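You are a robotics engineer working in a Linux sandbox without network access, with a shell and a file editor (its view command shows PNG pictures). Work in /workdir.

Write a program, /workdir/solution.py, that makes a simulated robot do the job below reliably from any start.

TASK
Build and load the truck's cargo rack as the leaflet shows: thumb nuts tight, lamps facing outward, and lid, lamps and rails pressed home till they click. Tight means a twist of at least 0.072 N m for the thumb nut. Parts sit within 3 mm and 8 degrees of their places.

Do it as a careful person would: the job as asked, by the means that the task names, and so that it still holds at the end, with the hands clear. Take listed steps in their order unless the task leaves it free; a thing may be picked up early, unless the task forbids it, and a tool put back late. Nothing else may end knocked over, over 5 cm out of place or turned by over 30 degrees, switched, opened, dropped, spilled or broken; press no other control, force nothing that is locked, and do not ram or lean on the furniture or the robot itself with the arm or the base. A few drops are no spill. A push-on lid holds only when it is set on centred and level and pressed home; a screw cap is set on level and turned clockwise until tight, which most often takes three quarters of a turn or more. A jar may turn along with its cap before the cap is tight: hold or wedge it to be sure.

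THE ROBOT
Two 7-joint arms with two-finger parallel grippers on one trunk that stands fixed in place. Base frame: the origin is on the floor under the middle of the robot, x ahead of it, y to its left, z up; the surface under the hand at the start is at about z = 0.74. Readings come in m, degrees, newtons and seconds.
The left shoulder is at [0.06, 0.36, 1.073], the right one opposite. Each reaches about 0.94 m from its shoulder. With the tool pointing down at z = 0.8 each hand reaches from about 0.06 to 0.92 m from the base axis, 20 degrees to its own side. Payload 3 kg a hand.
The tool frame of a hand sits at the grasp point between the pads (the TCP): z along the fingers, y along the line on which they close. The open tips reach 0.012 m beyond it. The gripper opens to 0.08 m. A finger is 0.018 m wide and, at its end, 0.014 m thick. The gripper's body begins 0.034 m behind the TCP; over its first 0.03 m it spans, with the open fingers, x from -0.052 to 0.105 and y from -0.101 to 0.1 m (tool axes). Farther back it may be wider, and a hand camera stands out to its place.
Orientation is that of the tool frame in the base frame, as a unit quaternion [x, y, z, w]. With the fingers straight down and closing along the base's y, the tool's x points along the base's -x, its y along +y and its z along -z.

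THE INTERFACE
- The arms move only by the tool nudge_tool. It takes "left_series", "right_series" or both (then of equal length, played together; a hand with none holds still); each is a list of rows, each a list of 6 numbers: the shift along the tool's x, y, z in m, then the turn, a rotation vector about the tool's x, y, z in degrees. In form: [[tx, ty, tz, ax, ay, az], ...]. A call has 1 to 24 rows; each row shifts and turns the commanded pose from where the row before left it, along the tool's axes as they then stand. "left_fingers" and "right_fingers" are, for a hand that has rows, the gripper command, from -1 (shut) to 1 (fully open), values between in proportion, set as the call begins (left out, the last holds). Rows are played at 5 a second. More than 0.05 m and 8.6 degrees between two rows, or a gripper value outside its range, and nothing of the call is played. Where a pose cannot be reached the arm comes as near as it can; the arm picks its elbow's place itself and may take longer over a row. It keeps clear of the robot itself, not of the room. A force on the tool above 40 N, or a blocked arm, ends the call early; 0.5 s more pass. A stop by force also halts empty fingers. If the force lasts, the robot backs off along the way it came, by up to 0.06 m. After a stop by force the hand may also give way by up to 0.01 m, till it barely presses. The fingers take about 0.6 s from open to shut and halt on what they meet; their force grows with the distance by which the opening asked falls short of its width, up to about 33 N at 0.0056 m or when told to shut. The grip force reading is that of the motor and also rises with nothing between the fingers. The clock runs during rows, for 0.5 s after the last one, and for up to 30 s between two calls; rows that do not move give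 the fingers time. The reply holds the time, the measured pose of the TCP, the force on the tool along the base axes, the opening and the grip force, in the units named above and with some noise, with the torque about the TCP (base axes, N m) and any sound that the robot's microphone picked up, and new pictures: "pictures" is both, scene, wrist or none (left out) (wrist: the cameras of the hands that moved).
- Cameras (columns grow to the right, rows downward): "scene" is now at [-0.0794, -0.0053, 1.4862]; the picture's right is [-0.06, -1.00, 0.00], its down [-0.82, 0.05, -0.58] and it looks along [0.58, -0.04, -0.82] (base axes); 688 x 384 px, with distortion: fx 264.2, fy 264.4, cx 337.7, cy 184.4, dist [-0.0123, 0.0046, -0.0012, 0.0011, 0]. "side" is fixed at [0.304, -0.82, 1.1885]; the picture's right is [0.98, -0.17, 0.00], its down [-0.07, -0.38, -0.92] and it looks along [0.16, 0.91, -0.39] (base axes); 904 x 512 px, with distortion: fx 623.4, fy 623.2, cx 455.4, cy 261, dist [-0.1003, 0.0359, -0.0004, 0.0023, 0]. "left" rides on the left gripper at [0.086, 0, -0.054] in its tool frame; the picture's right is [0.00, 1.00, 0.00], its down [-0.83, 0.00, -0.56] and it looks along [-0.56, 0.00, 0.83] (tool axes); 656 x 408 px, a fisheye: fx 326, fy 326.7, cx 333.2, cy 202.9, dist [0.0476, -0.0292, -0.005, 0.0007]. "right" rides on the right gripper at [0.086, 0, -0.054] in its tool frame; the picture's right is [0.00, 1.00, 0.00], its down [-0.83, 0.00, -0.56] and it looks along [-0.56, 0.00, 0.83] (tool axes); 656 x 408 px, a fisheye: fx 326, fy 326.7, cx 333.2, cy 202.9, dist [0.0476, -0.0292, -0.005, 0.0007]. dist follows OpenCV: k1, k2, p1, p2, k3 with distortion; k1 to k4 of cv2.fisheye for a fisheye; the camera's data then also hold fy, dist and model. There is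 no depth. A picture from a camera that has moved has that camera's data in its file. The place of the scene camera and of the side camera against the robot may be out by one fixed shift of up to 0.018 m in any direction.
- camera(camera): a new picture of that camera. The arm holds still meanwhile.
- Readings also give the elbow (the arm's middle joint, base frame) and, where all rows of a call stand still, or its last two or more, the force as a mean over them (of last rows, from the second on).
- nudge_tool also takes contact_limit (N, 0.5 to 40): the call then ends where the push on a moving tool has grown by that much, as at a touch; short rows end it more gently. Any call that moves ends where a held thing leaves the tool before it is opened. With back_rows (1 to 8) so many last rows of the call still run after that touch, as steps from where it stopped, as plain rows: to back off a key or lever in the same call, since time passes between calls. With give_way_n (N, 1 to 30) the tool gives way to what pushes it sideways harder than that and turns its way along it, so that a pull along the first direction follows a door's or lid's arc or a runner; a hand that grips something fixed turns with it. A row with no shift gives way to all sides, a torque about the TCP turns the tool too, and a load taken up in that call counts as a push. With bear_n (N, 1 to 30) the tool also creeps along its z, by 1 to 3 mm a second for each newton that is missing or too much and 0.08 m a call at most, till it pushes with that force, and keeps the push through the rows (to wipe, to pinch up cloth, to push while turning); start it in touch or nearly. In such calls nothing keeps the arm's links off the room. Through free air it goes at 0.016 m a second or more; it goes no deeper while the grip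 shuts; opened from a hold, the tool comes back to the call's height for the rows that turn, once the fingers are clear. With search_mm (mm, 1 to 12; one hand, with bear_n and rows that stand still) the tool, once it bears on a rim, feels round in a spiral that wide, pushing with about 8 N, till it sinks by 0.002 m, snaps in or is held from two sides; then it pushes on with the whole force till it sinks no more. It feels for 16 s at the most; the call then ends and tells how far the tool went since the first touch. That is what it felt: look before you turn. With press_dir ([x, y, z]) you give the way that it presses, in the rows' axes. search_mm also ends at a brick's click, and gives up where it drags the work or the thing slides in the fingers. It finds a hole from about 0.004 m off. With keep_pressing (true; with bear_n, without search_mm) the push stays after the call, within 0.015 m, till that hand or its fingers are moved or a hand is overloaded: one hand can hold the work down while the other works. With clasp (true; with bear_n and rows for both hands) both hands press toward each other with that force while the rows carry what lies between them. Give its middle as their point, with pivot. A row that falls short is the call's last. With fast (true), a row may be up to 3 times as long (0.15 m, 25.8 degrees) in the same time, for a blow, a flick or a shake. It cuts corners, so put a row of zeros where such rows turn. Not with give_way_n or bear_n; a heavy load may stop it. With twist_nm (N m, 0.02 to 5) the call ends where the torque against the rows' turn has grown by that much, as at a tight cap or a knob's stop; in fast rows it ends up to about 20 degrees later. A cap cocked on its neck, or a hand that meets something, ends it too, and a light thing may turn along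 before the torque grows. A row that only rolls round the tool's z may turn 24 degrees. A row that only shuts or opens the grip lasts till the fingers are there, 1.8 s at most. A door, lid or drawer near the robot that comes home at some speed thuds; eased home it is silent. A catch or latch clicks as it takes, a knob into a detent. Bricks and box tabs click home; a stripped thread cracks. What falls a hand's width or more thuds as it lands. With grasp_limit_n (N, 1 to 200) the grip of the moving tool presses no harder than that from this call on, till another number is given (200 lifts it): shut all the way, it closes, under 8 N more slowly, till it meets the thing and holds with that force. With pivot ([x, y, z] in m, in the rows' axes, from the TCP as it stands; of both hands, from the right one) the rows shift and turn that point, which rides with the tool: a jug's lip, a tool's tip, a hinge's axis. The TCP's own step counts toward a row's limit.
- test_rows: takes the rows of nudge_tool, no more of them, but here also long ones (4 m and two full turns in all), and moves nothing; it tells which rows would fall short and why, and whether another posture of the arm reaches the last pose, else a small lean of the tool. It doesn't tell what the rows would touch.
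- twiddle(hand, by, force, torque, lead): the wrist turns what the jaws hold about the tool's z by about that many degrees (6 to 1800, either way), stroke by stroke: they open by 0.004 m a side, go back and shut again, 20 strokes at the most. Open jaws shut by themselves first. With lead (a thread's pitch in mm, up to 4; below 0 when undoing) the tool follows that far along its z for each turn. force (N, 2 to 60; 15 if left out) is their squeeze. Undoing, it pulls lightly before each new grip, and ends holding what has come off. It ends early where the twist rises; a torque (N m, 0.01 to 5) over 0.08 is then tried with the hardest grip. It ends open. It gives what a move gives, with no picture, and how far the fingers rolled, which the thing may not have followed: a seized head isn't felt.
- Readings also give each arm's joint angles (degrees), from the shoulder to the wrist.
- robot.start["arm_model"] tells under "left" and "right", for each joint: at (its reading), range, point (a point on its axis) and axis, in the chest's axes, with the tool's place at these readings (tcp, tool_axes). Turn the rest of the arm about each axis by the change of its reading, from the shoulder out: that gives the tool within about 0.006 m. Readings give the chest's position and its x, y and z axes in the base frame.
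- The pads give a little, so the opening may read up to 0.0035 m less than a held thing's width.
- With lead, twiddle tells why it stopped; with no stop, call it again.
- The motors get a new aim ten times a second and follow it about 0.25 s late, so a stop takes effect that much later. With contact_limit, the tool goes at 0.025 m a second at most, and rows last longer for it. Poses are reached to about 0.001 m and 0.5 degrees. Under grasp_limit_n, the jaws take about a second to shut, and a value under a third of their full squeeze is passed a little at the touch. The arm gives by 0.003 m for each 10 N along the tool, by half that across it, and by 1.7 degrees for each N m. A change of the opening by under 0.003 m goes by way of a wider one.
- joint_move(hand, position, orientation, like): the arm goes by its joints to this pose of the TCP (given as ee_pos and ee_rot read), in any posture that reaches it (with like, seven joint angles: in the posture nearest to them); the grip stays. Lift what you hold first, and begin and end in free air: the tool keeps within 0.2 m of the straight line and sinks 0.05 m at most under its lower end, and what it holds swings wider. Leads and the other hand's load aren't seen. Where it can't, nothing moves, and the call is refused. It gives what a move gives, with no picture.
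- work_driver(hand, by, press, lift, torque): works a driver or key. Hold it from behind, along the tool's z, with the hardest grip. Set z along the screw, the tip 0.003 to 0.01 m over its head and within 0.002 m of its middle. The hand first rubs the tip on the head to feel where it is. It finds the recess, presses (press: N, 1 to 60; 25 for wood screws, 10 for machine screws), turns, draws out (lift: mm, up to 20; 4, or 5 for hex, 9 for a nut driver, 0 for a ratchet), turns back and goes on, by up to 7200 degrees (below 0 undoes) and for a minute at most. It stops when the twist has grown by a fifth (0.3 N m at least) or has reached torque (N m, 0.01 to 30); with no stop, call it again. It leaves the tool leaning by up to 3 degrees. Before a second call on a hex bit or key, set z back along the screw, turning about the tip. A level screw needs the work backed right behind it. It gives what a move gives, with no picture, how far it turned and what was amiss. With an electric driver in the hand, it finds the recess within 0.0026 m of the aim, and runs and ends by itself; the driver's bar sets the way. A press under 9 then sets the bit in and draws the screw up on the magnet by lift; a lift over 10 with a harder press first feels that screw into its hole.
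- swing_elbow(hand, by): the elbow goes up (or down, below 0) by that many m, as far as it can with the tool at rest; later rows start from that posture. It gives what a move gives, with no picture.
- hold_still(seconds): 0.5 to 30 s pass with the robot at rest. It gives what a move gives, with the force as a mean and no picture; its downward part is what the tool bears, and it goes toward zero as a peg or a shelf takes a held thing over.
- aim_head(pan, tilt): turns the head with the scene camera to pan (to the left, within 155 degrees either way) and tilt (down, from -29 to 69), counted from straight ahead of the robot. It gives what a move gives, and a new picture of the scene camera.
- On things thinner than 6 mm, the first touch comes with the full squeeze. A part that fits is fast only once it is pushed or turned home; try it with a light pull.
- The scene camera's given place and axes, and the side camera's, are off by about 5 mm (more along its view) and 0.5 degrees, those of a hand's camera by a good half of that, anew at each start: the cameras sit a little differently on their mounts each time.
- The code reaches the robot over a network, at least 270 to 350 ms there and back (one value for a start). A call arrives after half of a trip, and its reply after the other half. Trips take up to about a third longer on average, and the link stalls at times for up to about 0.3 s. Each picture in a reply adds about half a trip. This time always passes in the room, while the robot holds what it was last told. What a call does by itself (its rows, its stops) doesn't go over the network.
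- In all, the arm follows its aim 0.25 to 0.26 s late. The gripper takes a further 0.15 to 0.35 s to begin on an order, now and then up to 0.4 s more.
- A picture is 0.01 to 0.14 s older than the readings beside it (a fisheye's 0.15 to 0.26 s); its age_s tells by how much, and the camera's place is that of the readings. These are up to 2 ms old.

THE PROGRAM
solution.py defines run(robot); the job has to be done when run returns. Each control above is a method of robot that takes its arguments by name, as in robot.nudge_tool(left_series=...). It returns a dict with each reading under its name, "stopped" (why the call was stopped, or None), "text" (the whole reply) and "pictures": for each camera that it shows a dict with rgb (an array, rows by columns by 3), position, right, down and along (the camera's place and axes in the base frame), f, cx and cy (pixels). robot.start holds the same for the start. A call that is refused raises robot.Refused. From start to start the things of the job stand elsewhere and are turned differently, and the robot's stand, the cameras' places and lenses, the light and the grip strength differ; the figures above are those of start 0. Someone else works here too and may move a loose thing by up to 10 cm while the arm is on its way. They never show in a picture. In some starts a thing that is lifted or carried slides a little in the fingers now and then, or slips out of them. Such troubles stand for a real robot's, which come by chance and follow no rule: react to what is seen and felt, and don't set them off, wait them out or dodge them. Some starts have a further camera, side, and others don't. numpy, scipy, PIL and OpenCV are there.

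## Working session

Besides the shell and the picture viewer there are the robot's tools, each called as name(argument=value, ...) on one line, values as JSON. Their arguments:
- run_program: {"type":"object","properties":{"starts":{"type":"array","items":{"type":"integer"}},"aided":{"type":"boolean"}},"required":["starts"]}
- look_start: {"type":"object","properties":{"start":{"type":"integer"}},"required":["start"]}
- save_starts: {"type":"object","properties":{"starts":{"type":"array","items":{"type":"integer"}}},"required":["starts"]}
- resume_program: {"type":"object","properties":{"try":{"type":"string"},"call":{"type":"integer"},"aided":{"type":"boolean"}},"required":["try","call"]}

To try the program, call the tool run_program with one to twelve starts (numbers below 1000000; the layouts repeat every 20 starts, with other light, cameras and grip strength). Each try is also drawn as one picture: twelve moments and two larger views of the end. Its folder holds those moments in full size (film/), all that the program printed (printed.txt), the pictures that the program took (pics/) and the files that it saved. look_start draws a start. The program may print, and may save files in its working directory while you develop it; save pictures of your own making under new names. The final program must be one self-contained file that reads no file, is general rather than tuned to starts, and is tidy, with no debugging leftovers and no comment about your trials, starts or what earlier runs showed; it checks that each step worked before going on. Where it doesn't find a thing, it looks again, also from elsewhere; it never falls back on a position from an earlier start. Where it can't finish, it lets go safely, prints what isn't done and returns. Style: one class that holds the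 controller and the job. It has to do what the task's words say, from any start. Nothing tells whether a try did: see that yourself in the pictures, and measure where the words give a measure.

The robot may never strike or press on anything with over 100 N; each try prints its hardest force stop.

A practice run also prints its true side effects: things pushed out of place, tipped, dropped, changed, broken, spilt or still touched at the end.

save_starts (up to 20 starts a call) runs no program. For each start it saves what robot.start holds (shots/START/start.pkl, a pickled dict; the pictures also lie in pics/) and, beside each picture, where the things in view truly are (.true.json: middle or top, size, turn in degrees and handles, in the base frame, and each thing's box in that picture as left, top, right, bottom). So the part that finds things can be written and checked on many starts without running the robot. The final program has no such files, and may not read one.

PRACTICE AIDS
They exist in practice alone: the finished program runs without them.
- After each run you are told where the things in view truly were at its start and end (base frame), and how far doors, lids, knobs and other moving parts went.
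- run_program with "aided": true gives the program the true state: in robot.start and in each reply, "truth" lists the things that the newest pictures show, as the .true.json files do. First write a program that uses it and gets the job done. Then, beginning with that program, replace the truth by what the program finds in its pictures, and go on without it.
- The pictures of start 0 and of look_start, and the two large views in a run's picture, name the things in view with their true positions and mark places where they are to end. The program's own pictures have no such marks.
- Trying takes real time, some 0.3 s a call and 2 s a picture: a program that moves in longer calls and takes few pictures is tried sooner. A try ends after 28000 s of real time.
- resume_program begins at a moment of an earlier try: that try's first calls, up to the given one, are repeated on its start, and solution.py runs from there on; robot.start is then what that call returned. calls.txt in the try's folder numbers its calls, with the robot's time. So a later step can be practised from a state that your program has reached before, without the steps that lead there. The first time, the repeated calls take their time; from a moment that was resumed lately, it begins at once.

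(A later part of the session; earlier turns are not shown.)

```bash
cd /workdir/dev; cat p1.py p2.py
```

```text
"""Builds and loads the model truck's cargo rack.

Every thing has a small solid model. The models are matched against the pictures of the hand
cameras to find the things, to measure how a part sits in the fingers, and to check the result.
Poses are 4 x 4 matrices in metres; the models are written in millimetres.
"""
from itertools import product
from types import SimpleNamespace as Bag

import cv2
import numpy as np
from numpy.linalg import inv, norm
from scipy import ndimage
from scipy.spatial.transform import Rotation

MM = 0.001
DEG = np.pi / 180


# ---------------------------------------------------------------- poses

def frame(at=(0, 0, 0), yaw=0.0, pitch=0.0, roll=0.0):
    pose = np.eye(4)
    pose[:3, :3] = Rotation.from_euler('ZYX', [yaw, pitch, roll], degrees=True).as_matrix()
    pose[:3, 3] = at
    return pose


def apply(pose, points):
    return np.asarray(points) @ pose[:3, :3].T + pose[:3, 3]


def twist(six):
    pose = frame(six[:3])
    pose[:3, :3] = Rotation.from_rotvec(six[3:]).as_matrix()
    return pose


def untwist(pose):
    return np.r_[pose[:3, 3], Rotation.from_matrix(pose[:3, :3]).as_rotvec()]


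def unit(v):
    return v / (norm(v, axis=-1, keepdims=True) + 1e-12)


def heading(pose):
    return np.arctan2(pose[1, 0], pose[0, 0]) / DEG


def tilt(pose):
    return np.arctan2(norm(pose[2, :2]), pose[2, 2]) / DEG


def raised(pose, by):
    return frame((0, 0, by)) @ pose


def spread(shift, turn):
    """How far a pose may be off along and about its own axes, from mm and degrees."""
    return np.r_[np.ones(3) * shift * MM, np.ones(3) * turn * DEG] + 1e-7


# ---------------------------------------------------------------- solid models

# Colours as multiples of the table's colour, for a face that looks up.
PAINTS = dict(
    wood=(1, 1, 1), grey=(0.55, 0.67, 0.93), black=(0.35, 0.39, 0.48), steel=(1.0, 1.15, 1.4),
    white=(1.45, 1.66, 2.08), tan=(1.27, 1.32, 1.36), orange=(1.45, 0.92, 0.52), brass=(0.97, 0.85, 0.4),
    yellow=(1.15, 1.1, 0.35), lens=(1.4, 1.36, 0.88), red=(1.0, 0.36, 0.41), green=(0.39, 0.76, 0.56),
    blue=(0.35, 0.57, 1.22), teal=(0.3, 0.72, 0.9), gloom=(0.13, 0.42, 0.56), finger=(1.25, 1.5, 1.9),
    rubber=(0.42, 0.48, 0.58), gleam=(1.9, 1.85, 0.95), beech=(1.18, 1.1, 0.95), lemon=(1.35, 1.32, 0.45))
COLOURS = np.array(list(PAINTS.values()), np.float32)
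BLACK, BRASS = (list(PAINTS).index(paint) for paint in ('black', 'brass'))


def rect(w, d, z, r=0.0):
    corners = np.array([[1, 1], [-1, 1], [-1, -1], [1, -1]]) * [w / 2 - r, d / 2 - r]
    arc = np.linspace(0, 90, 4) * DEG if r else np.zeros(1)
    return np.array([[x + r * np.cos(a + k * np.pi / 2), y + r * np.sin(a + k * np.pi / 2), z]
                     for k, (x, y) in enumerate(corners) for a in arc])


def disc(d, z, n=16):
    a = np.arange(n) * 2 * np.pi / n
    r = d / (1 + np.cos(np.pi / n))
    return np.c_[r * np.cos(a), r * np.sin(a), np.full(n, z)]


def loft(paint, rings, at=(0, 0, 0), lining=None, **turn):
    """A solid through a stack of rings: its triangles, and its edges with the normals beside them.
    The lining is the paint between the last two rings."""
    v = apply(frame(at, **turn), np.array(rings, float)) * MM
    w = np.roll(v, -1, 1)
    n = v.shape[1]
    sides = unit(np.cross(w[:-1] - v[:-1] + w[1:] - v[1:], v[1:] - v[:-1] + w[1:] - w[:-1]))
    ends = unit(np.cross(v[[0, -1]], w[[0, -1]]).sum(1)) * [[-1], [1]]
    faces = np.concatenate([np.tile(ends[0], (1, n, 1)), sides, np.tile(ends[1], (1, n, 1))])
    edges = np.concatenate([np.stack([v, w, faces[:-1], faces[1:]], 2).reshape(-1, 4, 3),
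                            np.stack([v[:-1], v[1:], np.roll(sides, 1, 1), sides], 2).reshape(-1, 4, 3)])
    low, high = (np.tile(v[k].mean(0), (n, 1)) for k in (0, -1))
    tris = np.concatenate([np.stack([v[:-1], w[:-1], w[1:]], 2).reshape(-1, 3, 3),
                           np.stack([v[:-1], w[1:], v[1:]], 2).reshape(-1, 3, 3),
                           np.stack([low, w[0], v[0]], 1), np.stack([high, v[-1], w[-1]], 1)])
    bands = ([paint] * (len(v) - 2) + [lining or paint]) * 2 + [paint, lining or paint]
    return Bag(edges=edges, tris=tris, paint=np.repeat([list(PAINTS).index(name) for name in bands], n))


def block(paint, w, d, z0, z1, at=(0, 0, 0), r=0.0):
    return loft(paint, [rect(w, d, z0, r), rect(w, d, z1, r)], at)


def casket(paint, w, d, z0, z1, r, bevel):
    return loft(paint, [rect(w - 2 * inset, d - 2 * inset, z, r - inset / 2)
                        for inset, z in ((bevel, z0), (0, z0 + bevel), (0, z1 - bevel), (bevel, z1))])


def lathe(paint, profile, at=(0, 0, 0), **turn):
    return loft(paint, [disc(d, z) for d, z in profile], at, **turn)


def plate(paint, profile, thick, at=(0, 0, 0), **turn):
    """A profile in x and z, as thick as given along y."""
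    return loft(paint, [[(x, z, y) for x, z in profile] for y in (-thick / 2, thick / 2)], at, roll=90, **turn)


def pocket(paint, size, height, wall, at):
    """A socket with a lead-in: round for one measure, else oblong."""
    shape = disc if len(size) == 1 else rect
    return loft(paint, [shape(*(s - 2 * inset for s in size), z) for inset, z in
                        ((0, 0), (0, height), (wall - 1, height), (wall, height - 1.5), (wall, 0))], at)


def placed(solid, pose):
    return Bag(edges=solid.edges @ pose[:3, :3].T + np.outer([1, 1, 0, 0], pose[:3, 3]),
               tris=apply(pose, solid.tris), paint=solid.paint)


def join(*solids):
    model = Bag(**{k: np.concatenate([getattr(s, k) for s in solids]) for k in ('edges', 'tris', 'paint')})
    model.normals = unit(np.cross(model.tris[:, 1] - model.tris[:, 0], model.tris[:, 2] - model.tris[:, 0]))
    model.crease = (model.edges[:, 2] * model.edges[:, 3]).sum(1) < 0.75
    model.corners = np.unique(model.tris.reshape(-1, 3), axis=0)
    model.middle = (model.corners.min(0) + model.corners.max(0)) / 2
    model.radius = norm(model.corners - model.middle, axis=1).max()
    return model


def skin(model):
    """Points all over a model, one to two square millimetres."""
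    a, b, c = model.tris.transpose(1, 0, 2) / MM
    chance = np.random.default_rng(0)
    faces = np.repeat(model.tris, chance.poisson(norm(np.cross(b - a, c - a), axis=1) / 4), 0)
    return np.einsum('ni,nij->nj', chance.dirichlet((1, 1, 1), len(faces)), faces)


TOP = 14
STUDS = [(-50, 33), (22, 33)]
CAN_PLACES = dict(blue=(-96, 38), green=(-96, 0), red=(-96, -38))
BOX_PLACE, CHEST_PLACE, BOTTLE_PLACE, EXTINGUISHER_PLACE = (-32, -31), (70, 28), (30, -33), (72, -33)
LAMP_PLACES = [(110, y) for y in (51, 17, -17, -51)]
RAIL_PLACES = [(-6, 70), (-6, -70)]

DECK = join(
    block('grey', 244, 156, 8, TOP, r=9), block('grey', 100, 60, 0, 8),
    *[pocket('grey', (40.9, 22.8), 10, 2.3, (*at, TOP)) for at in CAN_PLACES.values()],
    pocket('grey', (59.4, 39.2), 5.6, 2.3, (*BOX_PLACE, TOP)),
    pocket('grey', (27.2, 49.3), 5.7, 2.4, (*CHEST_PLACE, TOP)),
    pocket('grey', (31.5,), 8, 2.6, (*BOTTLE_PLACE, TOP)),
    pocket('grey', (19.6,), 11.4, 2.6, (*EXTINGUISHER_PLACE, TOP)),
    *[pocket('grey', (12.6, 12.6), 9.5, 2.7, (*at, TOP)) for at in LAMP_PLACES],
    *[pocket('grey', (12,), 9.5, 2.9, (x + end, y, TOP)) for x, y in RAIL_PLACES for end in (-75, 75)],
    *[lathe('grey', [(11.8, 0), (11.8, 8)], (*at, TOP)) for at in STUDS],
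    *[lathe('steel', [(4.9, 8), (4.9, 30), (3.4, 31)], (*at, TOP)) for at in STUDS])
LADDER = join(block('orange', 104.2, 30.1, 0, 5, r=6),
              *[lathe('black', [(6.3, 4), (6.3, 5.05)], (x, 0, 0)) for x in (-36, 36)])
NUT = join(lathe('brass', [(13, 0), (13, 5.7), (21.8, 5.7), (21.8, 16)]), lathe('black', [(5.6, 15), (5.6, 16.05)]))
CANS = {paint: join(
    plate(paint, [(-17.1, 0), (17.1, 0), (17.1, 35.4), (8.4, 39.6), (-17.1, 39.6)], 16.6),
    *[plate(paint, [(-14.5, 39.6), (7, 39.6), (3.8, 46), (-13.1, 46)], 1.8, (0, y, 0)) for y in (-5, 0, 5)],
    lathe('black', [(6.9, 0), (6.9, 3.6)], (12.7, 0, 38.3), pitch=38)) for paint in CAN_PLACES}
BOX = join(loft('teal', [rect(53.6, 33.6, 0, 3.4), rect(53.6, 33.6, 30.2, 3.4),
                         rect(49, 29, 30.2, 1.7), rect(49, 29, 2, 1.7)], lining='gloom'),
           *[block('white', 1.6, 15, 19.5, 22, (x, 0, 0)) for x in (-27.2, 27.2)])
LID = join(casket('white', 56, 36.2, 7.4, 15, 2.5, 0.7), block('white', 42, 24, 0, 7.4))
CHEST = join(casket('tan', 21.8, 43.6, 0, 21.7, 1.6, 0.8), block('black', 1.4, 16.4, 24.8, 26.2),
             *[block('black', 1.4, 1.4, 21.7, 24.8, (0, y, 0)) for y in (-7.5, 7.5)])
BOTTLE = join(lathe('yellow', [(23, 0), (25.2, 1), (25.2, 31.7), (22, 37), (15.9, 39), (15.9, 47.2),
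                               (12.9, 47.2), (12.9, 39)]))
EXTINGUISHER = join(
    lathe('red', [(13.8, 0), (13.8, 15.7)]), lathe('white', [(13.8, 15.7), (13.8, 27)]),
    lathe('red', [(13.8, 27), (13.8, 33.8), (5.3, 40)]), lathe('steel', [(4.6, 40), (4.6, 44.5)]),
    block('black', 9.8, 2.8, 44.5, 46.1, (-1, 0, 0)))
LAMP = join(
    lathe('black', [(12.4, -7), (20.4, -3.7), (20.4, 5.1)], (0, 0, 23.8), pitch=90),
    lathe('steel', [(20.6, 5.1), (20.6, 6.6)], (0, 0, 23.8), pitch=90),
    lathe('lens', [(17.5, 6.6), (17.5, 6.8)], (0, 0, 23.8), pitch=90),
    block('black', 5.7, 5.7, 0, 9), block('black', 9.5, 9.5, 9, 14))
RAIL = join(
    loft('black', [rect(157, 4.5, 27.5), rect(157.4, 6, 28.7), rect(157.4, 6, 35.3), rect(155, 3.5, 36.7)]),
    block('black', 150, 4.4, 15.3, 18.5), *[block('black', 4.2, 4.4, 18.5, 27.5, (x, 0, 0)) for x in (-25, 25)],
    *[lathe('black', [(5.5, 0), (5.5, 9.8), (6.9, 9.8), (6.9, 27.5)], (x, 0, 0)) for x in (-75, 75)])
LADDER_HOLDER = join(*[block('beech', 8, 96, 0, 10, (x, 0, 0)) for x in (-22, 22)], block('beech', 36, 12, 0, 4))
RAIL_HOLDER = join(block('beech', 168, 62, 0, 5),
                   *[pocket('beech', (12.6,), 9.8, 2.9, (x, y, 5)) for x, y in product((-75, 75), (-22, 22))])
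LAMP_HOLDER = join(block('beech', 87, 81, 0, 5),
                   *[pocket('beech', (12.8, 12.8), 9.5, 2.7, (x, y, 5)) for x, y in product((-28, 28), (-25, 25))])
TRAY = join(loft('lemon', [rect(148, 134, 0, 12), rect(150, 136, 26.5, 12), rect(145, 131, 26.5, 9.5),
                           rect(143, 129, 2, 9.5)]))

MOUNT = frame((0.086, 0, -0.054)) @ frame(pitch=-34.21) @ frame(yaw=90)


def hand_models(width):
    """The pads, and the rest of what a hand's own camera sees of it, in the tool frame."""
    y = width / MM / 2
    pads, rest = [], [block('finger', 46, 200, -90, -34)]
    for turn in (90, -90):
        for solids, paint, span in ((pads, 'rubber', (0, 9.6)), (rest, 'finger', (9.6, 14))):
            solids.append(loft(paint, [rect(17.6, 17, y + k, 2) - [1.8, 0, 0] for k in span], pitch=90, yaw=turn))
        rest.append(plate('finger', [(y + 14, -34), (y + 27, -34), (y + 26, -24), (y + 14, -7), (y + 7.6, -7)],
                          18, yaw=turn))
    return join(*pads), join(*rest)


# ---------------------------------------------------------------- pictures

def features(colour):
    """Two measures of hue that shadows leave alone, and the brightness."""
    log = np.log(np.maximum(colour, 0.03))
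    return np.stack([log[..., 0] - log[..., 1], log[..., 2] - log[..., 1], log.mean(-1)], -1)


def unlike(seen, expected):
    """From 0 for the same features to 1 for quite different ones."""
    off = (seen - expected) ** 2
    slack = 0.06 + 0.22 * norm(expected[..., :2], axis=-1)
    far = (off[..., 0] + off[..., 1]) / slack ** 2 + off[..., 2] / 0.25 ** 2
    return far / (far + 3)


def table_colour(rgb, hand):
    """The colour that the table has, or would have, at each pixel."""
    small = rgb[::4, ::4]
    hue = features(small)
    wooden = (abs(hue[..., 0] - 0.19) < 0.16) & (abs(hue[..., 1] + 0.3) < 0.2) & (hue[..., 2] > 3.7)
    if wooden.mean() > 0.03:
        hand.wood = np.median(small[wooden], 0)
    hue = features(small / hand.wood)
    wooden = ((norm(hue[..., :2], axis=-1) < 0.08) & (abs(hue[..., 2]) < 0.7)).astype(np.float32)
    light, weight = (cv2.GaussianBlur(a, (0, 0), 9) for a in (wooden * hue[..., 2], wooden))
    return np.exp(cv2.resize(light / (weight + 0.02), rgb.shape[1::-1]))[..., None] * hand.wood


def view_of(reply, hand):
    """A hand camera's picture in multiples of the table's colour, with the tool's pose."""
    picture = reply['pictures'][hand.name]
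    tool = frame(reply[hand.name + '_ee_pos'])
    axes = np.array([picture[k] for k in ('right', 'down', 'along')]).T
    tool[:3, :3] = Rotation.from_matrix(axes).as_matrix() @ MOUNT[:3, :3].T
    rgb = cv2.GaussianBlur(picture['rgb'].astype(np.float32) + 4, (0, 0), 0.7)
    return Bag(hand=hand, tool=tool, image=rgb / table_colour(rgb, hand), dist=picture['dist'],
               focal=np.array([picture['f'], picture['fy']]), centre=np.array([picture['cx'], picture['cy']]),
               shadow=1 - 0.45 * np.exp(-((tool[2, 3] - 0.78) / 0.13) ** 2),
               fingers=[Bag(kind=None, model=model, pose=np.eye(4), hand=hand)
                        for model in hand_models(reply[hand.name + '_gripper_width'])])


def eye_pose(view):
    return view.tool @ view.hand.camera.pose


def seen_pose(view, thing):
    """A thing's pose in the camera's frame. The pose of a held thing counts from the tool."""
    return inv(view.hand.camera.pose if thing.hand is view.hand else eye_pose(view)) @ thing.pose


def pixels(view, points):
    r = np.hypot(points[..., 0], points[..., 1]) + 1e-12
    t = np.arctan2(r, points[..., 2])
    bend = np.polyval([*view.dist[::-1], 1], t * t)
    return points[..., :2] * (t * bend / r)[..., None] * view.focal + view.centre


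def in_picture(view, uv, rim=4):
    rows, columns = view.image.shape[:2]
    return ((uv > rim) & (uv < [columns - rim, rows - rim])).all(-1) & (norm(uv - view.centre, axis=-1) < 330)


def sample(image, uv):
    uv = uv.astype(np.float32)
    return cv2.remap(image, uv[..., 0], uv[..., 1], cv2.INTER_LINEAR, borderMode=cv2.BORDER_REPLICATE)


def cast(model, eye, rays):
    """The first face that each unit ray from the eye meets, and how far off (infinite for none)."""
    face, depth = np.zeros(len(rays), int), np.full(len(rays), np.inf)
    front = np.flatnonzero(((eye - model.tris[:, 0]) * model.normals).sum(1) > 1e-6)
    tris = model.tris[front] - eye
    corners = unit(tris)
    middle = unit(corners.sum(1))
    cone = (corners * middle[:, None]).sum(2).min(1) - 1e-6
    t, r = np.nonzero(middle.astype(np.float32) @ rays.T.astype(np.float32) > cone[:, None].astype(np.float32))
    weights = np.einsum('nij,ni->nj', inv(tris)[t], rays[r])
    inside = weights.min(1) > -1e-9
    t, r, far = t[inside], r[inside], 1 / weights[inside].sum(1)
    order = np.argsort(-far)
    face[r[order]], depth[r[order]] = front[t[order]], far[order]
    return face, depth


def trace(view, things, rays, behind=None):
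    """The colour and the distance of what each ray of the camera should meet. Brass may gleam."""
    colour, depth = np.ones((len(rays), 3), np.float32), np.full(len(rays), np.inf)
    if behind:
        colour, depth = behind[0].copy(), behind[1].copy()
    up = eye_pose(view)[2, :3]
    for thing in things:
        pose, model = seen_pose(view, thing), thing.model
        middle = apply(pose, model.middle)
        near = np.flatnonzero((rays @ middle) ** 2 > middle @ middle - model.radius ** 2)
        if len(near):
            face, far = cast(model, inv(pose)[:3, 3], rays[near] @ pose[:3, :3])
            first = far < depth[near]
            face, near = face[first], near[first]
            shade = 0.72 + 0.28 * np.maximum(model.normals[face] @ (up @ pose[:3, :3]), -0.3)
            if thing.kind and (thing.hand or thing.place is not None):
                shade[model.paint[face] != BLACK] *= view.shadow
            shiny = model.paint[face] == BRASS
            if shiny.any():
                light = sample(view.image, pixels(view, rays[None, near[shiny]]))[0].mean(1) / COLOURS[BRASS].mean()
                shade[shiny] = np.clip(light, shade[shiny], 2.3)
            colour[near], depth[near] = COLOURS[model.paint[face]] * shade[:, None], far[first]
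    return colour, depth


def outline(model, eye, step):
    """Points along a model's contours and creases, and the directions of these lines."""
    a, b, left, right = model.edges.transpose(1, 0, 2)
    front = [((eye - a) * normal).sum(1) > 0 for normal in (left, right)]
    use = np.flatnonzero((front[0] != front[1]) | (front[0] & model.crease))
    along = unit(a - b)[use]
    run = np.cumsum(norm(a - b, axis=1)[use])
    marks = np.arange(step / 2, run[-1], max(step, run[-1] / 1500))
    k = np.searchsorted(run, marks)
    return b[use][k] + along[k] * (run[k] - marks)[:, None], along[k]


def find_edges(image, uv, normal, change, reach):
    """How far along each normal the expected change of colour lies, and how strong it is."""
    s = np.arange(-reach - 1.5, reach + 1.51, 0.5)
    line = (sample(image, uv[:, None] + s[None, :, None] * normal[:, None]) * unit(change)[:, None]).sum(2)
    slope = line[:, 2:] - line[:, :-2]
    s, before, here, after = s[2:-2], slope[:, :-2], slope[:, 1:-1], slope[:, 2:]
    merit = np.where((here >= before) & (here > after), here, 0) * np.exp(-(s / reach) ** 2)
    k = np.arange(len(uv)), merit.argmax(1)
    fine = np.clip(0.25 * (before[k] - after[k]) / (before[k] - 2 * here[k] + after[k] - 1e-9), -0.25, 0.25)
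    return s[k[1]] + fine, np.where(merit[k] > 0, here[k], 0)


def match(view, thing, scene, reach):
    """Compares a thing's edges with a picture: their shifts, and how poses would change them."""
    pose = seen_pose(view, thing)
    pixel = 1 / view.focal[0]
    points, along = outline(thing.model, inv(pose)[:3, 3], 2.5 * pixel * norm(apply(pose, thing.model.middle)))
    seen = apply(pose, points)
    across = np.cross(unit(seen), along @ pose[:3, :3].T)
    keep = in_picture(view, pixels(view, seen)) & (norm(across, axis=1) > 0.25)
    points, seen, across = points[keep], seen[keep], unit(across[keep])
    rays = np.concatenate([unit(unit(seen) + k * pixel * across) for k in (-0.8, 0, 0.8)])
    others = [t for t in [*view.fingers, *scene] if t is not thing]
    colour, depth = trace(view, [thing, *others], rays)
    colour, depth = colour.reshape(3, -1, 3), depth.reshape(3, -1)
    change = colour[2] - colour[0]
    keep = (depth[1] > norm(seen, axis=1) - 0.8 * MM) & (norm(change, axis=1) > 0.1)
    if keep.sum() < 4:
        return None
    points, seen, across, change = points[keep], seen[keep], across[keep], change[keep]
    uv = pixels(view, seen)
    motion = np.stack([pixels(view, seen + 1e-5 * axis) - uv for axis in np.eye(3)], 1) / 1e-5
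    tangent = np.einsum('ni,nij->nj', np.cross(across, unit(seen)), motion)
    normal = unit(tangent[:, ::-1] * [1, -1])
    normal *= np.sign(np.einsum('ni,nij,nj->n', across, motion, normal))[:, None]
    shift, strength = find_edges(view.image, uv, normal, change, reach)
    slope = np.einsum('nij,nj->ni', motion, normal)
    own = slope @ pose[:3, :3]
    contrast = norm(change, axis=1)
    worth = np.minimum(contrast / 0.5, 1)
    found = np.minimum(strength / (0.04 + 0.12 * contrast), 1) ** 2 / (1 + (shift / (0.4 * reach)) ** 2)
    return Bag(shift=shift, worth=worth, weight=worth * found,
               by_thing=np.c_[own, np.cross(points, own)], by_camera=-np.c_[slope, np.cross(seen, slope)])


def fit(pairs, free, scene, reaches):
    """Moves the free things and cameras, each within its spread, till the edges of all pairs
    (view, thing) agree with the pictures. Returns the share of the edges that were found."""
    starts = [item.pose for item, _ in free]
    stiff = 1 / np.concatenate([limits for _, limits in free]) ** 2
    for reach in reaches:
        matrix = np.diag(stiff)
        pull = -stiff * np.concatenate([untwist(inv(s) @ item.pose) for s, (item, _) in zip(starts, free)])
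        found, sought = 0, 1e-6
        for view, thing in pairs:
            m = match(view, thing, scene, reach)
            if m:
                slopes = np.hstack([m.by_thing * (item is thing) + m.by_camera * (item is view.hand.camera)
                                    for item, _ in free])
                matrix += slopes.T @ (slopes * m.weight[:, None])
                pull += slopes.T @ (m.weight * m.shift)
                found, sought = found + m.weight.sum(), sought + m.worth.sum()
        for (item, _), step in zip(free, np.linalg.solve(matrix, pull).reshape(-1, 6)):
            item.pose = item.pose @ twist(step)
    return found / sought
```

```bash
cd /workdir/dev; cat p3.py p4.py
```

```text
# ---------------------------------------------------------------- finding things

CELL = 0.003
TABLE = np.moveaxis(np.mgrid[0.2:0.93:CELL, -0.54:0.72:CELL, 0:1][..., 0], 0, -1)


def cells_of(points):
    index = np.rint((points - TABLE[0, 0])[:, :2] / CELL).astype(int)
    return tuple(np.clip(index, 0, np.array(TABLE.shape[:2]) - 1).T)


def among(things):
    """The cells that lie well inside the outline round these things, and so are sure to be on the table."""
    points = np.concatenate([apply(thing.pose, thing.model.corners) for thing in things])
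    hull = cv2.convexHull(np.stack(cells_of(points)[::-1], 1).astype(np.int32))
    return ndimage.binary_erosion(cv2.fillConvexPoly(np.zeros(TABLE.shape[:2], np.uint8), hull, 1), iterations=7)


def new_thing(kind, pose):
    """A part in a hand has that hand; one that is mounted has its step and its place on the deck."""
    return Bag(kind=kind, model=kind.model, pose=pose, score=0, hand=None, step=None, place=None,
               examined=False, doubtful=False, steady=True, rolled=0)


def middle_of(thing):
    return apply(thing.pose, thing.model.middle)


def best_first(things):
    return sorted(things, key=lambda thing: -thing.score)


def best_views(views, thing, count):
    """The nearest views that show a thing well inside the picture and clear of the fingers."""
    def distance(view):
        middle = apply(seen_pose(view, thing), thing.model.middle)
        uv = pixels(view, middle)
        plain = in_picture(view, uv, 25) and (uv[1] < 265 or abs(uv[0] - view.centre[0]) < 80)
        return norm(middle) + (0 if plain else 1)
    return [view for view in sorted(views, key=distance)[:count] if distance(view) < 1]


def patch(view, thing, scene, room=1.0):
    """What a picture shows round a thing, and what the rest of the scene would show there."""
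    middle = apply(seen_pose(view, thing), thing.model.middle)
    half = (room * thing.model.radius + 5 * MM) / norm(middle)
    marks = np.linspace(-half, half, int(np.clip(2 * half * view.focal[0], 16, 40 + 500 * thing.model.radius)))
    right = unit(np.cross([0, 1, 0], middle))
    rays = unit(unit(middle) + marks[:, None] * right + marks[:, None, None] * np.cross(unit(middle), right))
    uv = pixels(view, rays)
    blur = max(0.6, 0.9 / ((marks[1] - marks[0]) * view.focal[0]))
    rest = trace(view, [t for t in [*view.fingers, *scene] if t is not thing], rays.reshape(-1, 3))
    seen = features(sample(view.image, uv))

    def misfit(colour):
        return unlike(seen, features(cv2.GaussianBlur(colour.reshape(rays.shape), (0, 0), blur)))

    return Bag(view=view, rays=rays, rest=rest, misfit=misfit, without=misfit(rest[0]), valid=in_picture(view, uv))


def merit(patches, thing):
    """How much better the pictures are explained with a thing than without it, up to 1."""
    gain, stake = 0, 1e-6
    for p in patches:
        colour, depth = trace(p.view, [thing], p.rays.reshape(-1, 3), p.rest)
        near = cv2.dilate((depth < p.rest[1]).reshape(p.valid.shape).astype(np.uint8), np.ones((7, 7))) * p.valid
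        with_it = p.misfit(colour)
        gain += ((p.without - with_it) * near).sum()
        stake += ((np.maximum(p.without, with_it) + 0.05) * near).sum()
    return gain / stake


def over_table(view, cells, steep=0.6):
    """Which cells over the table a picture shows, their rays, their distances and their features."""
    eye = eye_pose(view)
    seen = apply(inv(eye), cells)
    far, uv = norm(seen, axis=-1), pixels(view, seen)
    shown = in_picture(view, uv) & (eye[2, 3] - cells[..., 2] > steep * far)
    column, row = np.rint(uv[shown]).astype(int).T
    return shown, unit(seen[shown]), far[shown], features(view.image[row, column])


def evidence(views, scene, paints, cells):
    """For each cell, how much better one of the paints explains the pictures than the scene does."""
    total, count = np.zeros((2, *cells.shape[:2]), np.float32)
    wanted = features(0.95 * np.array([[PAINTS[paint]] for paint in paints]))
    for view in views:
        shown, rays, far, seen = over_table(view, cells)
        colour, depth = trace(view, [*view.fingers, *scene], rays)
        free = depth > far - 5 * MM
        off = unlike(seen, wanted).min(0)
        total[shown] += (unlike(seen, features(colour)) - off) * (1 - off) * free
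        count[shown] += free
    return total / (count + 0.3)


def peaks(field, length, width):
    """Cells and headings where an oblong of that size stands out from all four of its sides, best first."""
    radius = np.hypot(length, width) / 2
    marks = np.arange(-int(radius / CELL) - 5, int(radius / CELL) + 6) * CELL
    yaws = np.arange(0, 180, min(30, 6 * MM / radius / DEG))
    scores = []
    for yaw in yaws * DEG:
        u = marks[:, None] * np.cos(yaw) + marks * np.sin(yaw)
        v = marks * np.cos(yaw) - marks[:, None] * np.sin(yaw)
        within = abs(u) < length / 2, abs(v) < width / 2
        shapes = [within[0] & within[1]]
        shapes += [within[1] & (abs(s * u - length / 2 - 9 * MM) < 4 * MM) for s in (-1, 1)]
        shapes += [within[0] & (abs(s * v - width / 2 - 9 * MM) < 4 * MM) for s in (-1, 1)]
        inside, *sides = (cv2.filter2D(field, -1, (k / k.sum()).astype(np.float32)) for k in shapes)
        scores.append(np.minimum(2 * inside, inside - np.max(sides, 0)))
    score, turn = np.max(scores, 0), np.argmax(scores, 0)
    cells = zip(*np.nonzero((score == ndimage.maximum_filter(score, 9)) & (score > 0.03)))
    return [(cell, yaws[turn[cell]]) for cell in sorted(cells, key=lambda cell: -score[cell])]


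def settle(thing, starts, views, scene, limits, reach):
    """Fits a thing from several poses and keeps the best. Returns how well it agrees, up to 1."""
    thing.pose = starts[0]
    if not views:
        return 0
    middles = [apply(seen_pose(views[0], t), t.model.middle) for t in [thing, *scene]]
    scene = [t for t, middle in zip(scene, middles[1:])
             if norm(middle - middles[0]) < t.model.radius + thing.model.radius + 0.05]
    patches = [patch(view, thing, scene) for view in views]
    for reaches, keep in (((reach, reach, 0.6 * reach), 3), ((0.6 * reach, 3, 2, 2), 1)):
        results = []
        for start in starts:
            thing.pose = start
            share = fit([(view, thing) for view in views], [(thing, limits)], scene, reaches)
            results.append(((share + merit(patches, thing)) / 2, thing.pose))
        scores, starts = zip(*sorted(results, key=lambda result: -result[0])[:keep])
    thing.pose = starts[0]
    return scores[0]


def discover(kind, tries, views, scene, ground, rest, limits):
    """Things of a kind that rest on the ground in that way and that the scene doesn't hold yet, best first."""
    size = np.ptp(apply(rest, kind.model.corners), axis=0)
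    turns = np.arange(0, 360 if tilt(rest) else kind.period or 1, 45 if kind.model.radius < 0.04 else 180)
    found = []
    field = evidence(views, scene, kind.paints, ground + [0, 0, 0.7 * size[2]])
    for cell, yaw in [peak for peak in peaks(field, *size[:2]) if np.isfinite(ground[peak[0]][2])][:tries]:
        starts = [frame(ground[cell], yaw + turn) @ rest for turn in turns]
        thing = new_thing(kind, starts[0])
        seen = best_views(views, thing, 4)
        thing.score = settle(thing, starts, seen, scene + found, limits, 6 + 40 * kind.model.radius)
        thing.score *= min(len(seen) / 2, 1)
        if thing.score > 0.2:
            found.append(thing)
    return best_first(found)


def sunk(model, pose, ground):
    """How deep a model would be in the ground."""
    corners = apply(pose, model.corners)
    return np.nan_to_num(ground[cells_of(corners)][:, 2] - corners[:, 2]).max()


def fillings(model, volume, corner):
    """Poses, any way up, in which a model best fills the likely cells of a volume; best first."""
    points = skin(model)
    turns = Rotation.random(3000, 0).as_matrix()
    offsets = (points[::len(points) // 120] - model.middle) @ turns.transpose(0, 2, 1) / CELL
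    blurred = ndimage.gaussian_filter(volume, np.median(np.ptp(points, axis=0)) / 4 / CELL)
    centres = np.tile(np.unravel_index(blurred.argmax(), volume.shape), (len(turns), 1)).astype(float)
    for step in (3, 2, 2, 1, 1, 0.5):
        trials = centres + step * np.r_[np.zeros((1, 3)), np.eye(3), -np.eye(3)][:, None]
        filled = ndimage.map_coordinates(volume, (trials[:, :, None] + offsets).T, order=1).mean(0)
        order = np.argsort(-filled.max(1))[:max(len(turns) // 2, 400)]
        centres, turns, offsets = trials[filled.argmax(1)[order], order], turns[order], offsets[order]
    return [twist(np.r_[corner + centre * CELL, Rotation.from_matrix(turn).as_rotvec()]) @ frame(-model.middle)
            for centre, turn in zip(centres, turns)]


def tumbled(kind, point, views, scene, ground):
    """The likeliest pose of a part that leans on other things near a point, found by a narrowing random search."""
    model, half = kind.model, 16 + int(kind.model.radius / CELL)
    corner = np.r_[point[:2] - half * CELL, np.nanmin(ground[..., 2]) - 2 * CELL]
    cells = corner + np.moveaxis(np.mgrid[:2 * half, :2 * half, :24], 0, -1) * CELL
    volume = evidence(views, scene, kind.paints, cells.reshape(2 * half, -1, 3)).ravel()
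    volume[ground[cells_of(cells.reshape(-1, 3))][:, 2] > cells[..., 2].ravel() + CELL / 2] = -0.3
    poses = fillings(model, volume.reshape(cells.shape[:3]), corner)
    centre = frame(np.average(model.tris.sum(1) / 4, 0, np.linalg.det(model.tris)))
    thing, chance = new_thing(kind, poses[0]), np.random.default_rng(0)
    patches = [patch(view, thing, scene, 1.4) for view in views]

    def fittest(poses):
        fitness = []
        for thing.pose in poses:
            fitness.append(merit(patches, thing) - 30 * max(sunk(model, thing.pose, ground), 0))
        return [poses[k] for k in np.argsort(fitness)[:-21:-1]]

    def varied(pose, steps):
        return [pose @ centre @ twist(step) @ inv(centre) for step in steps]

    poses = fittest(poses)
    for turn in (15, 10, 6):
        poses = fittest(sum((varied(pose, chance.normal(size=(10, 6)) * spread(2, turn)) for pose in poses), poses))
    settle(thing, poses, views, scene, spread(4, 12), 7)
    flips = np.pad(Rotation.create_group('O').as_rotvec(), ((0, 0), (3, 0)))
    thing.score = settle(thing, varied(thing.pose, flips), views, scene, spread(4, 12), 7)
    return thing


def table_top(views, table):
    """The cells of the table, with no height where they lie off it; which are bare; and points on the leaflets."""
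    cells = TABLE + [0, 0, table]
    white, wood, count = np.zeros((3, *TABLE.shape[:2]))
    for view in views:
        shown, rays, far, hue = over_table(view, cells, 0.5)
        free = trace(view, view.fingers, rays)[1] > far
        white[shown] += free & (hue[:, 1] - hue[:, 0] > 0.15) & (hue[:, 2] > -0.05)
        wood[shown] += free & (norm(hue[:, :2], axis=1) < 0.12)
        count[shown] += free
    bare = ndimage.binary_opening(wood > 0.6 * count, iterations=2)
    near = ndimage.binary_fill_holes(ndimage.maximum_filter(bare, 37))
    cells[~ndimage.minimum_filter(near, 35), 2] = np.nan
    return cells, bare, leaflets(white > 0.7 * count, wood > 0.6 * count, table)


def leaflets(white, wood, table):
    """Points on the leaflets, which lean back from a line where white meets the wood."""
    foot = (np.roll(white, -2, 0) & np.roll(wood, 2, 0)).astype(np.uint8)
    lines = cv2.HoughLinesP(foot, 1, DEG, 25, minLineLength=int(0.12 / CELL), maxLineGap=int(0.06 / CELL))
    points = [np.zeros((0, 3))]
    for line in [] if lines is None else lines[:, 0]:
        a, b = sorted((TABLE[line[1], line[0]], TABLE[line[3], line[2]]), key=lambda end: end[1])
        along = unit(b - a)
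        if along[1] > 0.6:
            slope = np.cross(along, [0, 0, 0.5]) + [0, 0, 0.87]
            s, t = np.meshgrid(np.arange(-0.01, norm(b - a) + 0.015, 0.01), np.arange(0, 0.33, 0.01))
            points.append(a + [0, 0, table] + s.reshape(-1, 1) * along + t.reshape(-1, 1) * slope)
    return np.unique(np.round(np.concatenate(points) / 0.006), axis=0) * 0.006


# ---------------------------------------------------------------- the parts and their places

DOWN = frame(pitch=180)
ALL_ROUND = range(0, 180, 30)
ON_END, ON_BACK, ON_LEFT, ON_RIGHT, ON_TOP = (90, 0), (-90, 0), (0, -90), (0, 90), (180, 0)


def holds(width, at, yaws=(0,), cost=0.0, rock=0):
    """Ways to hold a part: the middle of the pads in its frame, closing along its y turned by a yaw.
    With rock, the fingers tip the part in its holder by that much about its x as they shut."""
    return [Bag(pose=frame(np.array(at) * MM, yaw + half) @ DOWN, width=width * MM, cost=cost, rock=rock)
            for yaw in yaws for half in (0, 180)]


def resting(model, pose):
    """The pose in which a model, turned like that, rests on the origin."""
    corners = apply(pose, model.corners)
    low, high = corners.min(0), corners.max(0)
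    return frame(-np.r_[(low + high)[:2] / 2, low[2]]) @ pose


def kind(name, model, paints, period, ways=(), entry=0, fallen=(), levels=(0,), click=False, rolls=False):
    """period: the turn that leaves it the same (0: any); entry: how far it goes into its place;
    fallen: the pitches and rolls at which it may lie; levels: how high over the table it may stand."""
    return Bag(name=name, model=model, paints=paints.split(), period=period, holds=ways, entry=entry * MM, click=click,
               rests=[resting(model, frame(pitch=pitch, roll=roll)) for pitch, roll in ((0, 0), *fallen)],
               levels=np.array(levels) * MM, rolls=rolls)


PLATFORM = kind('deck', DECK, 'grey', 360)
HOLDERS = {name: kind(name + ' holder', model, 'beech', 180) for name, model in
           (('sand ladder', LADDER_HOLDER), ('rail', RAIL_HOLDER))}
FURNISHINGS = [kind('lamp holder', LAMP_HOLDER, 'beech', 180), kind('tray', TRAY, 'lemon', 180)]
KINDS = {k.name: k for k in [
    kind('sand ladder', LADDER, 'orange', 180, holds(30, (0, 0, 4.5)), 23, levels=(10, 0)),
    kind('thumb nut', NUT, 'brass gleam', 0, holds(21.8, (0, 0, 12), ALL_ROUND), 13, [(52, 0), ON_END, ON_TOP],
         rolls=True),
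    *[kind(paint + ' can', model, paint, 360, holds(16.6, (-2, 0, 35)) + holds(34.2, (0, 0, 33), [90], 1), 10,
           [ON_END, ON_BACK, ON_LEFT, ON_RIGHT]) for paint, model in CANS.items()],
    kind('cool box', BOX, 'teal gloom', 180, holds(33.3, (0, 0, 21)) + holds(56, (0, 0, 21), [90], 8), 6.3,
         [ON_END, ON_RIGHT, ON_TOP]),
    kind('lid', LID, 'white', 180, holds(36.2, (0, 0, 15.5)) + holds(56, (0, 0, 15.5), [90], 4), 6,
         [ON_END, ON_TOP], click=True),
    kind('gas bottle', BOTTLE, 'yellow', 0, holds(25.2, (0, 0, 26), ALL_ROUND), 9, [ON_END, ON_TOP], rolls=True),
    kind('extinguisher', EXTINGUISHER, 'red white', 360, holds(13.8, (0, 0, 27), ALL_ROUND), 11.4, [ON_END],
         rolls=True),
    kind('rail', RAIL, 'black', 180, [way for x, rock in product(range(-54, 55, 18), (0, -5, 5))
                                      for way in holds(6, (x, 0, 36), cost=abs(x) / 7 + abs(rock), rock=rock)],
         9.5, [ON_RIGHT], (5,), click=True),
    kind('lamp', LAMP, 'black lens', 360, holds(13.8, (0, 0, 24), [90]) + holds(20.4, (0, 0, 24), cost=6), 9.5,
         [ON_END, ON_BACK, (0, -72), (0, 72)], (0, 6), click=True),
    kind('tool chest', CHEST, 'tan', 180, holds(21.8, (0, 0, 17), [90]) + holds(44, (0, 0, 17.5), cost=1), 5.7,
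         [ON_END, ON_RIGHT, (156, 0)])]}

# The leaflet's steps: what goes where on the deck (x, y, height over the table).
STEPS = [(KINDS[name], frame(np.array(at) * MM)) for name, at in [
    *[('sand ladder', (-14, 33, z)) for z in (22, 27)],
    *[('thumb nut', (*at, 32)) for at in STUDS],
    *[(paint + ' can', (*at, TOP)) for paint, at in CAN_PLACES.items()],
    ('cool box', (*BOX_PLACE, TOP)),
    ('lid', (*BOX_PLACE, TOP + 24.3)),
    ('tool chest', (*CHEST_PLACE, TOP)),
    ('extinguisher', (*EXTINGUISHER_PLACE, TOP)),
    ('gas bottle', (*BOTTLE_PLACE, TOP)),
    *[('lamp', (*at, TOP)) for at in LAMP_PLACES],
    *[('rail', (*at, TOP)) for at in RAIL_PLACES]]]


def over_deck(deck, points):
    return (abs(apply(inv(deck.pose), points)[..., :2]) < DECK.corners[:, :2].max(0)).all(-1)


def turned(part, axis, onto):
    """A part's pose after the least turn about its middle that brings one direction onto another."""
    middle, turn = middle_of(part), np.cross(axis, onto)
    return frame(middle) @ twist(np.r_[0, 0, 0, unit(turn) * np.arcsin(norm(turn))]) @ frame(-middle) @ part.pose


def bed(part, table):
    """Lays a part exactly in the way of resting on the table or in its holder that it is close to, if any."""
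    if part.kind.rolls and tilt(part.pose) > 25:
        part.pose = part.pose @ frame(yaw=np.arctan2(-part.pose[2, 1], -part.pose[2, 0]) / DEG)
    for rest in part.kind.rests:
        up = part.pose[:3, :3] @ rest[2, :3]
        if up[2] > np.cos(8 * DEG):
            pose = turned(part, up, [0, 0, 1])
            gaps = table + np.r_[0, part.kind.levels] - apply(pose, part.model.corners)[:, 2].min()
            if abs(gaps).min() < 3 * MM:
                part.pose = raised(pose, gaps[abs(gaps).argmin()])
                return True
    return False


def is_at(part, goal):
    """Whether a part sits in that place, or loosely on it."""
    off = inv(goal) @ part.pose
    period = part.kind.period
    askew = period and abs((heading(off) + period / 2) % period - period / 2) > 15
    return norm(off[:2, 3]) < 3 * MM and abs(off[2, 3] - 3 * MM) < 6 * MM and tilt(off) < 10 and not askew


# ---------------------------------------------------------------- room for the hand

CLASH = 60                  # the effort of a pose in which the hand touches something
TABLE_GAP = 0.8 * MM        # how near the fingertips go to the table
MEETING = np.array([0.41, 0, 0.97])     # where one hand passes a part to the other


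def surface(thing):
    """Points on a thing as seen from above."""
    corners = apply(thing.pose, thing.model.corners)
    low, high = corners.min(0), corners.max(0)
    eye = (low + high) / 2 + [0, 0, 3]
    grid = np.mgrid[low[0]:high[0]:4 * MM, low[1]:high[1]:4 * MM, low[2]:low[2] + 1].reshape(3, -1).T
    rays = unit(grid - eye)
    depth = cast(thing.model, apply(inv(thing.pose), eye), rays @ thing.pose[:3, :3])[1]
    met = np.isfinite(depth)
    return np.r_[corners, eye + rays[met] * depth[met, None]]


PALM = np.array([[(-32, -101, -100), (32, 101, -34)], [(-52, -22, -90), (0, 22, -48)],
                 [(0, -22, -95), (106, 22, -44)], [(-55, -55, -330), (55, 55, -100)]]) * MM


def hand_boxes(width, opening):
    """Boxes round the hand as it opens from a width, as lowest and highest corners in the tool frame."""
    near, far = width / MM / 2 + 1, opening / MM / 2
    fingers = []
    for thick, low, high in ((15, -7, 12), (19, -14, -7), (23, -21, -14), (27, -34, -21)):
        fingers += [[(-9, near, low), (9, far + thick, high)], [(-9, -far - thick, low), (9, -near, high)]]
    return np.r_[PALM, np.array(fingers) * MM]


def clearance(tool, boxes, points):
    local = apply(inv(tool), points)
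    local = local[(abs(local[:, :2]) < 0.13).all(1) & (local[:, 2] < 0.04), None]
    gaps = np.maximum(np.maximum(boxes[:, 0] - local, local - boxes[:, 1]), 0)
    return np.sqrt((gaps ** 2).sum(2).min(initial=0.02 ** 2))


def lowest(tool, boxes):
    return tool[..., 2, 3] + (boxes * tool[..., 2, None, None, :3]).min(-2).sum(-1).min(-1)


def crowding(gap):
    """The effort that comes with so small a gap."""
    return max(0, 10 - gap / MM) ** 2 / 10 + CLASH * (gap < 0.3 * MM)


def grips(part, table, leans):
    """Poses of the tool in a part's frame that hold it fit for mounting: upright or leaning, deep or by the tips."""
    own = surface(part)
    for hold, lean in product(part.kind.holds, leans):
        up = (part.pose @ hold.pose)[2, :3]
        deep = part.pose @ hold.pose @ frame(pitch=np.arctan2(-up[0], -up[2]) / DEG + lean) @ frame((0, 0, -4 * MM))
        least = max(min(abs(lean) / 7, 3) * MM, table + TABLE_GAP - lowest(deep, hand_boxes(0, hold.width)))
        for more in (0, 3, 6) if abs(up[1]) < 0.5 else ():
            lift = least + more * MM
            tool = raised(deep, lift)
            local = apply(inv(tool), own)
            caught = local[abs(local[:, 0]) < 9 * MM, 2].min(initial=1) < 8 * MM
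            if caught and lift < (9 if more else 14) * MM and clearance(tool, PALM, own) > 3 * MM:
                pose = inv(part.pose) @ tool
                yield Bag(pose=pose, onset=frame(roll=hold.rock) @ pose, width=hold.width,
                          opening=hold.width + 10 * MM, cost=hold.cost + abs(lean) / 5 + more)


def pinches(part, table):
    """Poses of the tool in a part's frame that get hold of it anywhere, across one of its axes that is about level."""
    own = skin(part.model)
    axes = np.unique(np.round([(0, 0, 1), (0, 0, -1), *(hold.pose[:3, 1] for hold in part.kind.holds)], 6), axis=0)
    for axis, lean in product(axes @ part.pose[:3, :3].T, (0, -15, 15, 30, 45)):
        if abs(axis[2]) > (0.1 if part.steady else 0.65):
            continue
        base = frame(middle_of(part), np.arctan2(-axis[0], axis[1]) / DEG) @ DOWN @ frame(pitch=lean)
        points, squared = (apply(inv(base) @ pose, own) / MM for pose in (part.pose, turned(part, axis, base[:3, 1])))
        for x in np.linspace(points[:, 0].min() + 3, points[:, 0].max() - 3, 7):
            under = abs(squared[:, 0] - x) < 10
            top = squared[under, 2].min(initial=99)
            room = (lowest(base @ frame((x * MM, 0, 0)), hand_boxes(0, 0)) - table - TABLE_GAP) / -base[2, 2] / MM
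            for z in {min(top + depth - 12, room) for depth in (20, 14, 9, 5)}:
                caught = squared[under & (squared[:, 2] < z + 12)] - [x, 0, z]
                on_pads = caught[(abs(caught[:, 0]) < 7) & (abs(caught[:, 2] - 2) < 8), 1]
                low, high = caught[:, 1].min(initial=99), caught[:, 1].max(initial=-99)
                touch = min((on_pads < low + 0.7).sum(), (on_pads > high - 0.7).sum())
                if touch >= 4 and high - low < 60:
                    tool = base @ frame(np.array([x, (low + high) / 2, z]) * MM)
                    span = 2 * abs(points[under & (points[:, 2] < z + 12), 1] - (low + high) / 2).max(initial=0)
                    if clearance(tool, PALM, apply(part.pose, own[::9])) > 3 * MM:
                        pose = inv(part.pose) @ tool
                        yield Bag(pose=pose, onset=pose, width=(high - low) * MM,
                                  opening=min(span + (10 if part.steady else 15), 80) * MM,
                                  cost=abs(lean) / 5 + abs(x) * MM / part.model.radius * 4 + 15 * abs(axis[2])
                                  + 12 / touch ** 0.5 + max(0, top - z))


BOX_EDGES = np.array([np.roll(point, k) for point in product(np.linspace(0, 1, 16), (0, 1), (0, 1)) for k in range(3)])


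def hands_apart(relative, first, second):
    """The gap between two hands in their grips, with the second in that pose relative to the first."""
    boxes = [hand_boxes(grip.width - 2 * MM, grip.opening) for grip in (first, second)]
    edges = [(b[:, :1] + BOX_EDGES * np.diff(b, axis=1)).reshape(-1, 3) for b in boxes]
    gap = clearance(relative, boxes[1], edges[0])
    return gap and min(gap, clearance(inv(relative), boxes[0], edges[1]))


def bearing(tool):
    """A tool's heading once it is swung upright the shortest way."""
    return np.arctan2(-tool[..., 1, 0] - tool[..., 0, 1], tool[..., 1, 1] - tool[..., 0, 0]) / DEG


OFFERS = {side: np.array([frame(yaw=yaw * side) @ DOWN for yaw in range(-135, 46, 15)]) for side in (1, -1)}


def meeting(giver, relative):
    """The pose, if any, in which a hand holds out a part so that the other can get into that pose relative to it.
    Both lean toward the middle alike."""
    lean = frame(roll=tilt(relative) / 2 * giver.side)
    tools = lean.T @ OFFERS[giver.side]
    others = tools @ relative
    askew = norm(others[:, :3, 2] + lean[:3, 2], axis=1) / 0.35
    wound = [abs((bearing(poses) * side + 230) % 360 - 180) / 100 for poses, side in
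             ((tools, giver.side), (others, -giver.side))]
    awkward = np.max([askew, *wound], 0)
    k = awkward.argmin()
    return frame(MEETING - others[k, :3, 3] / 2) @ tools[k] if awkward[k] < 1 else None


def easy_yaw(hand, wrist):
    """The tool's heading at which the wrist is in the middle of its range."""
    return np.arctan2(wrist[1] - hand.shoulder[1], wrist[0] - hand.shoulder[0]) / DEG - 45 * hand.side


def tool_yaw(hand, tool):
    """The tool's heading, counted the way round that the wrist can turn, and the wrist's room to its stops."""
    middle = easy_yaw(hand, tool[:3, 3] - 0.21 * tool[:3, 2])
    off = (bearing(tool) - middle + 180) % 360 - 180
    return middle + off, 164 - abs(off)


def swivel(hand, tool, elbow):
    """How far the elbow has wandered to the side of the way from the shoulder to the wrist."""
    return abs(unit(np.cross([0, 0, 1], tool[:3, 3] - 0.21 * tool[:3, 2] - hand.shoulder)) @ (elbow - hand.shoulder))


def stretch(hand, tool):
    """How far the wrist is from the shoulder."""
    out = tool[:3, 3] - 0.21 * tool[:3, 2] - hand.shoulder
    level = out * [1, 1, 0]
    return norm(out - 0.088 * unit(level - (level @ tool[:3, 2]) * tool[:3, 2]))


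# ---------------------------------------------------------------- rows

STILL = [[0.0] * 6]
ROW_UNITS = np.array([1, 1, 1, DEG, DEG, DEG])


def between(hand, start, goal, marks):
    """Poses along a straight way, with the wrist turning the way round that it can."""
    a, b = (tool_yaw(hand, pose)[0] for pose in (start, goal))
    lean = frame(yaw=-a)[:3, :3] @ start[:3, :3]
    change = Rotation.from_matrix(lean.T @ frame(yaw=-b)[:3, :3] @ goal[:3, :3]).as_rotvec()
    poses = [frame(start[:3, 3] + (goal[:3, 3] - start[:3, 3]) * s, a + (b - a) * s) for s in marks]
    for pose, s in zip(poses, marks):
        pose[:3, :3] = pose[:3, :3] @ lean @ Rotation.from_rotvec(change * s).as_matrix()
    return poses


def rows_of(poses):
    return [(untwist(inv(a) @ b) / ROW_UNITS).tolist() for a, b in zip(poses, poses[1:])]


def eased(hand, start, goal, count=2):
    """Rows for a straight way that begins and ends gently."""
    steps = np.array(rows_of(between(hand, start, goal, np.linspace(0, 1, 11))))
    way, turn = norm(steps[:, :3], axis=1).sum(), norm(steps[:, 3:], axis=1).sum()
    count = int(np.clip(max(2.5 + way / 0.04, 2.5 + turn / 13, count), 2, 22))
    return rows_of(between(hand, start, goal, (1 - np.cos(np.linspace(0, np.pi, count + 1))) / 2))


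def roll(by, step):
    """Rows that turn the tool about its z, clockwise as seen from behind it."""
    count = int(abs(by) / step + 0.999) or 1
    return [[0, 0, 0, 0, 0, float(by / count)]] * count
```

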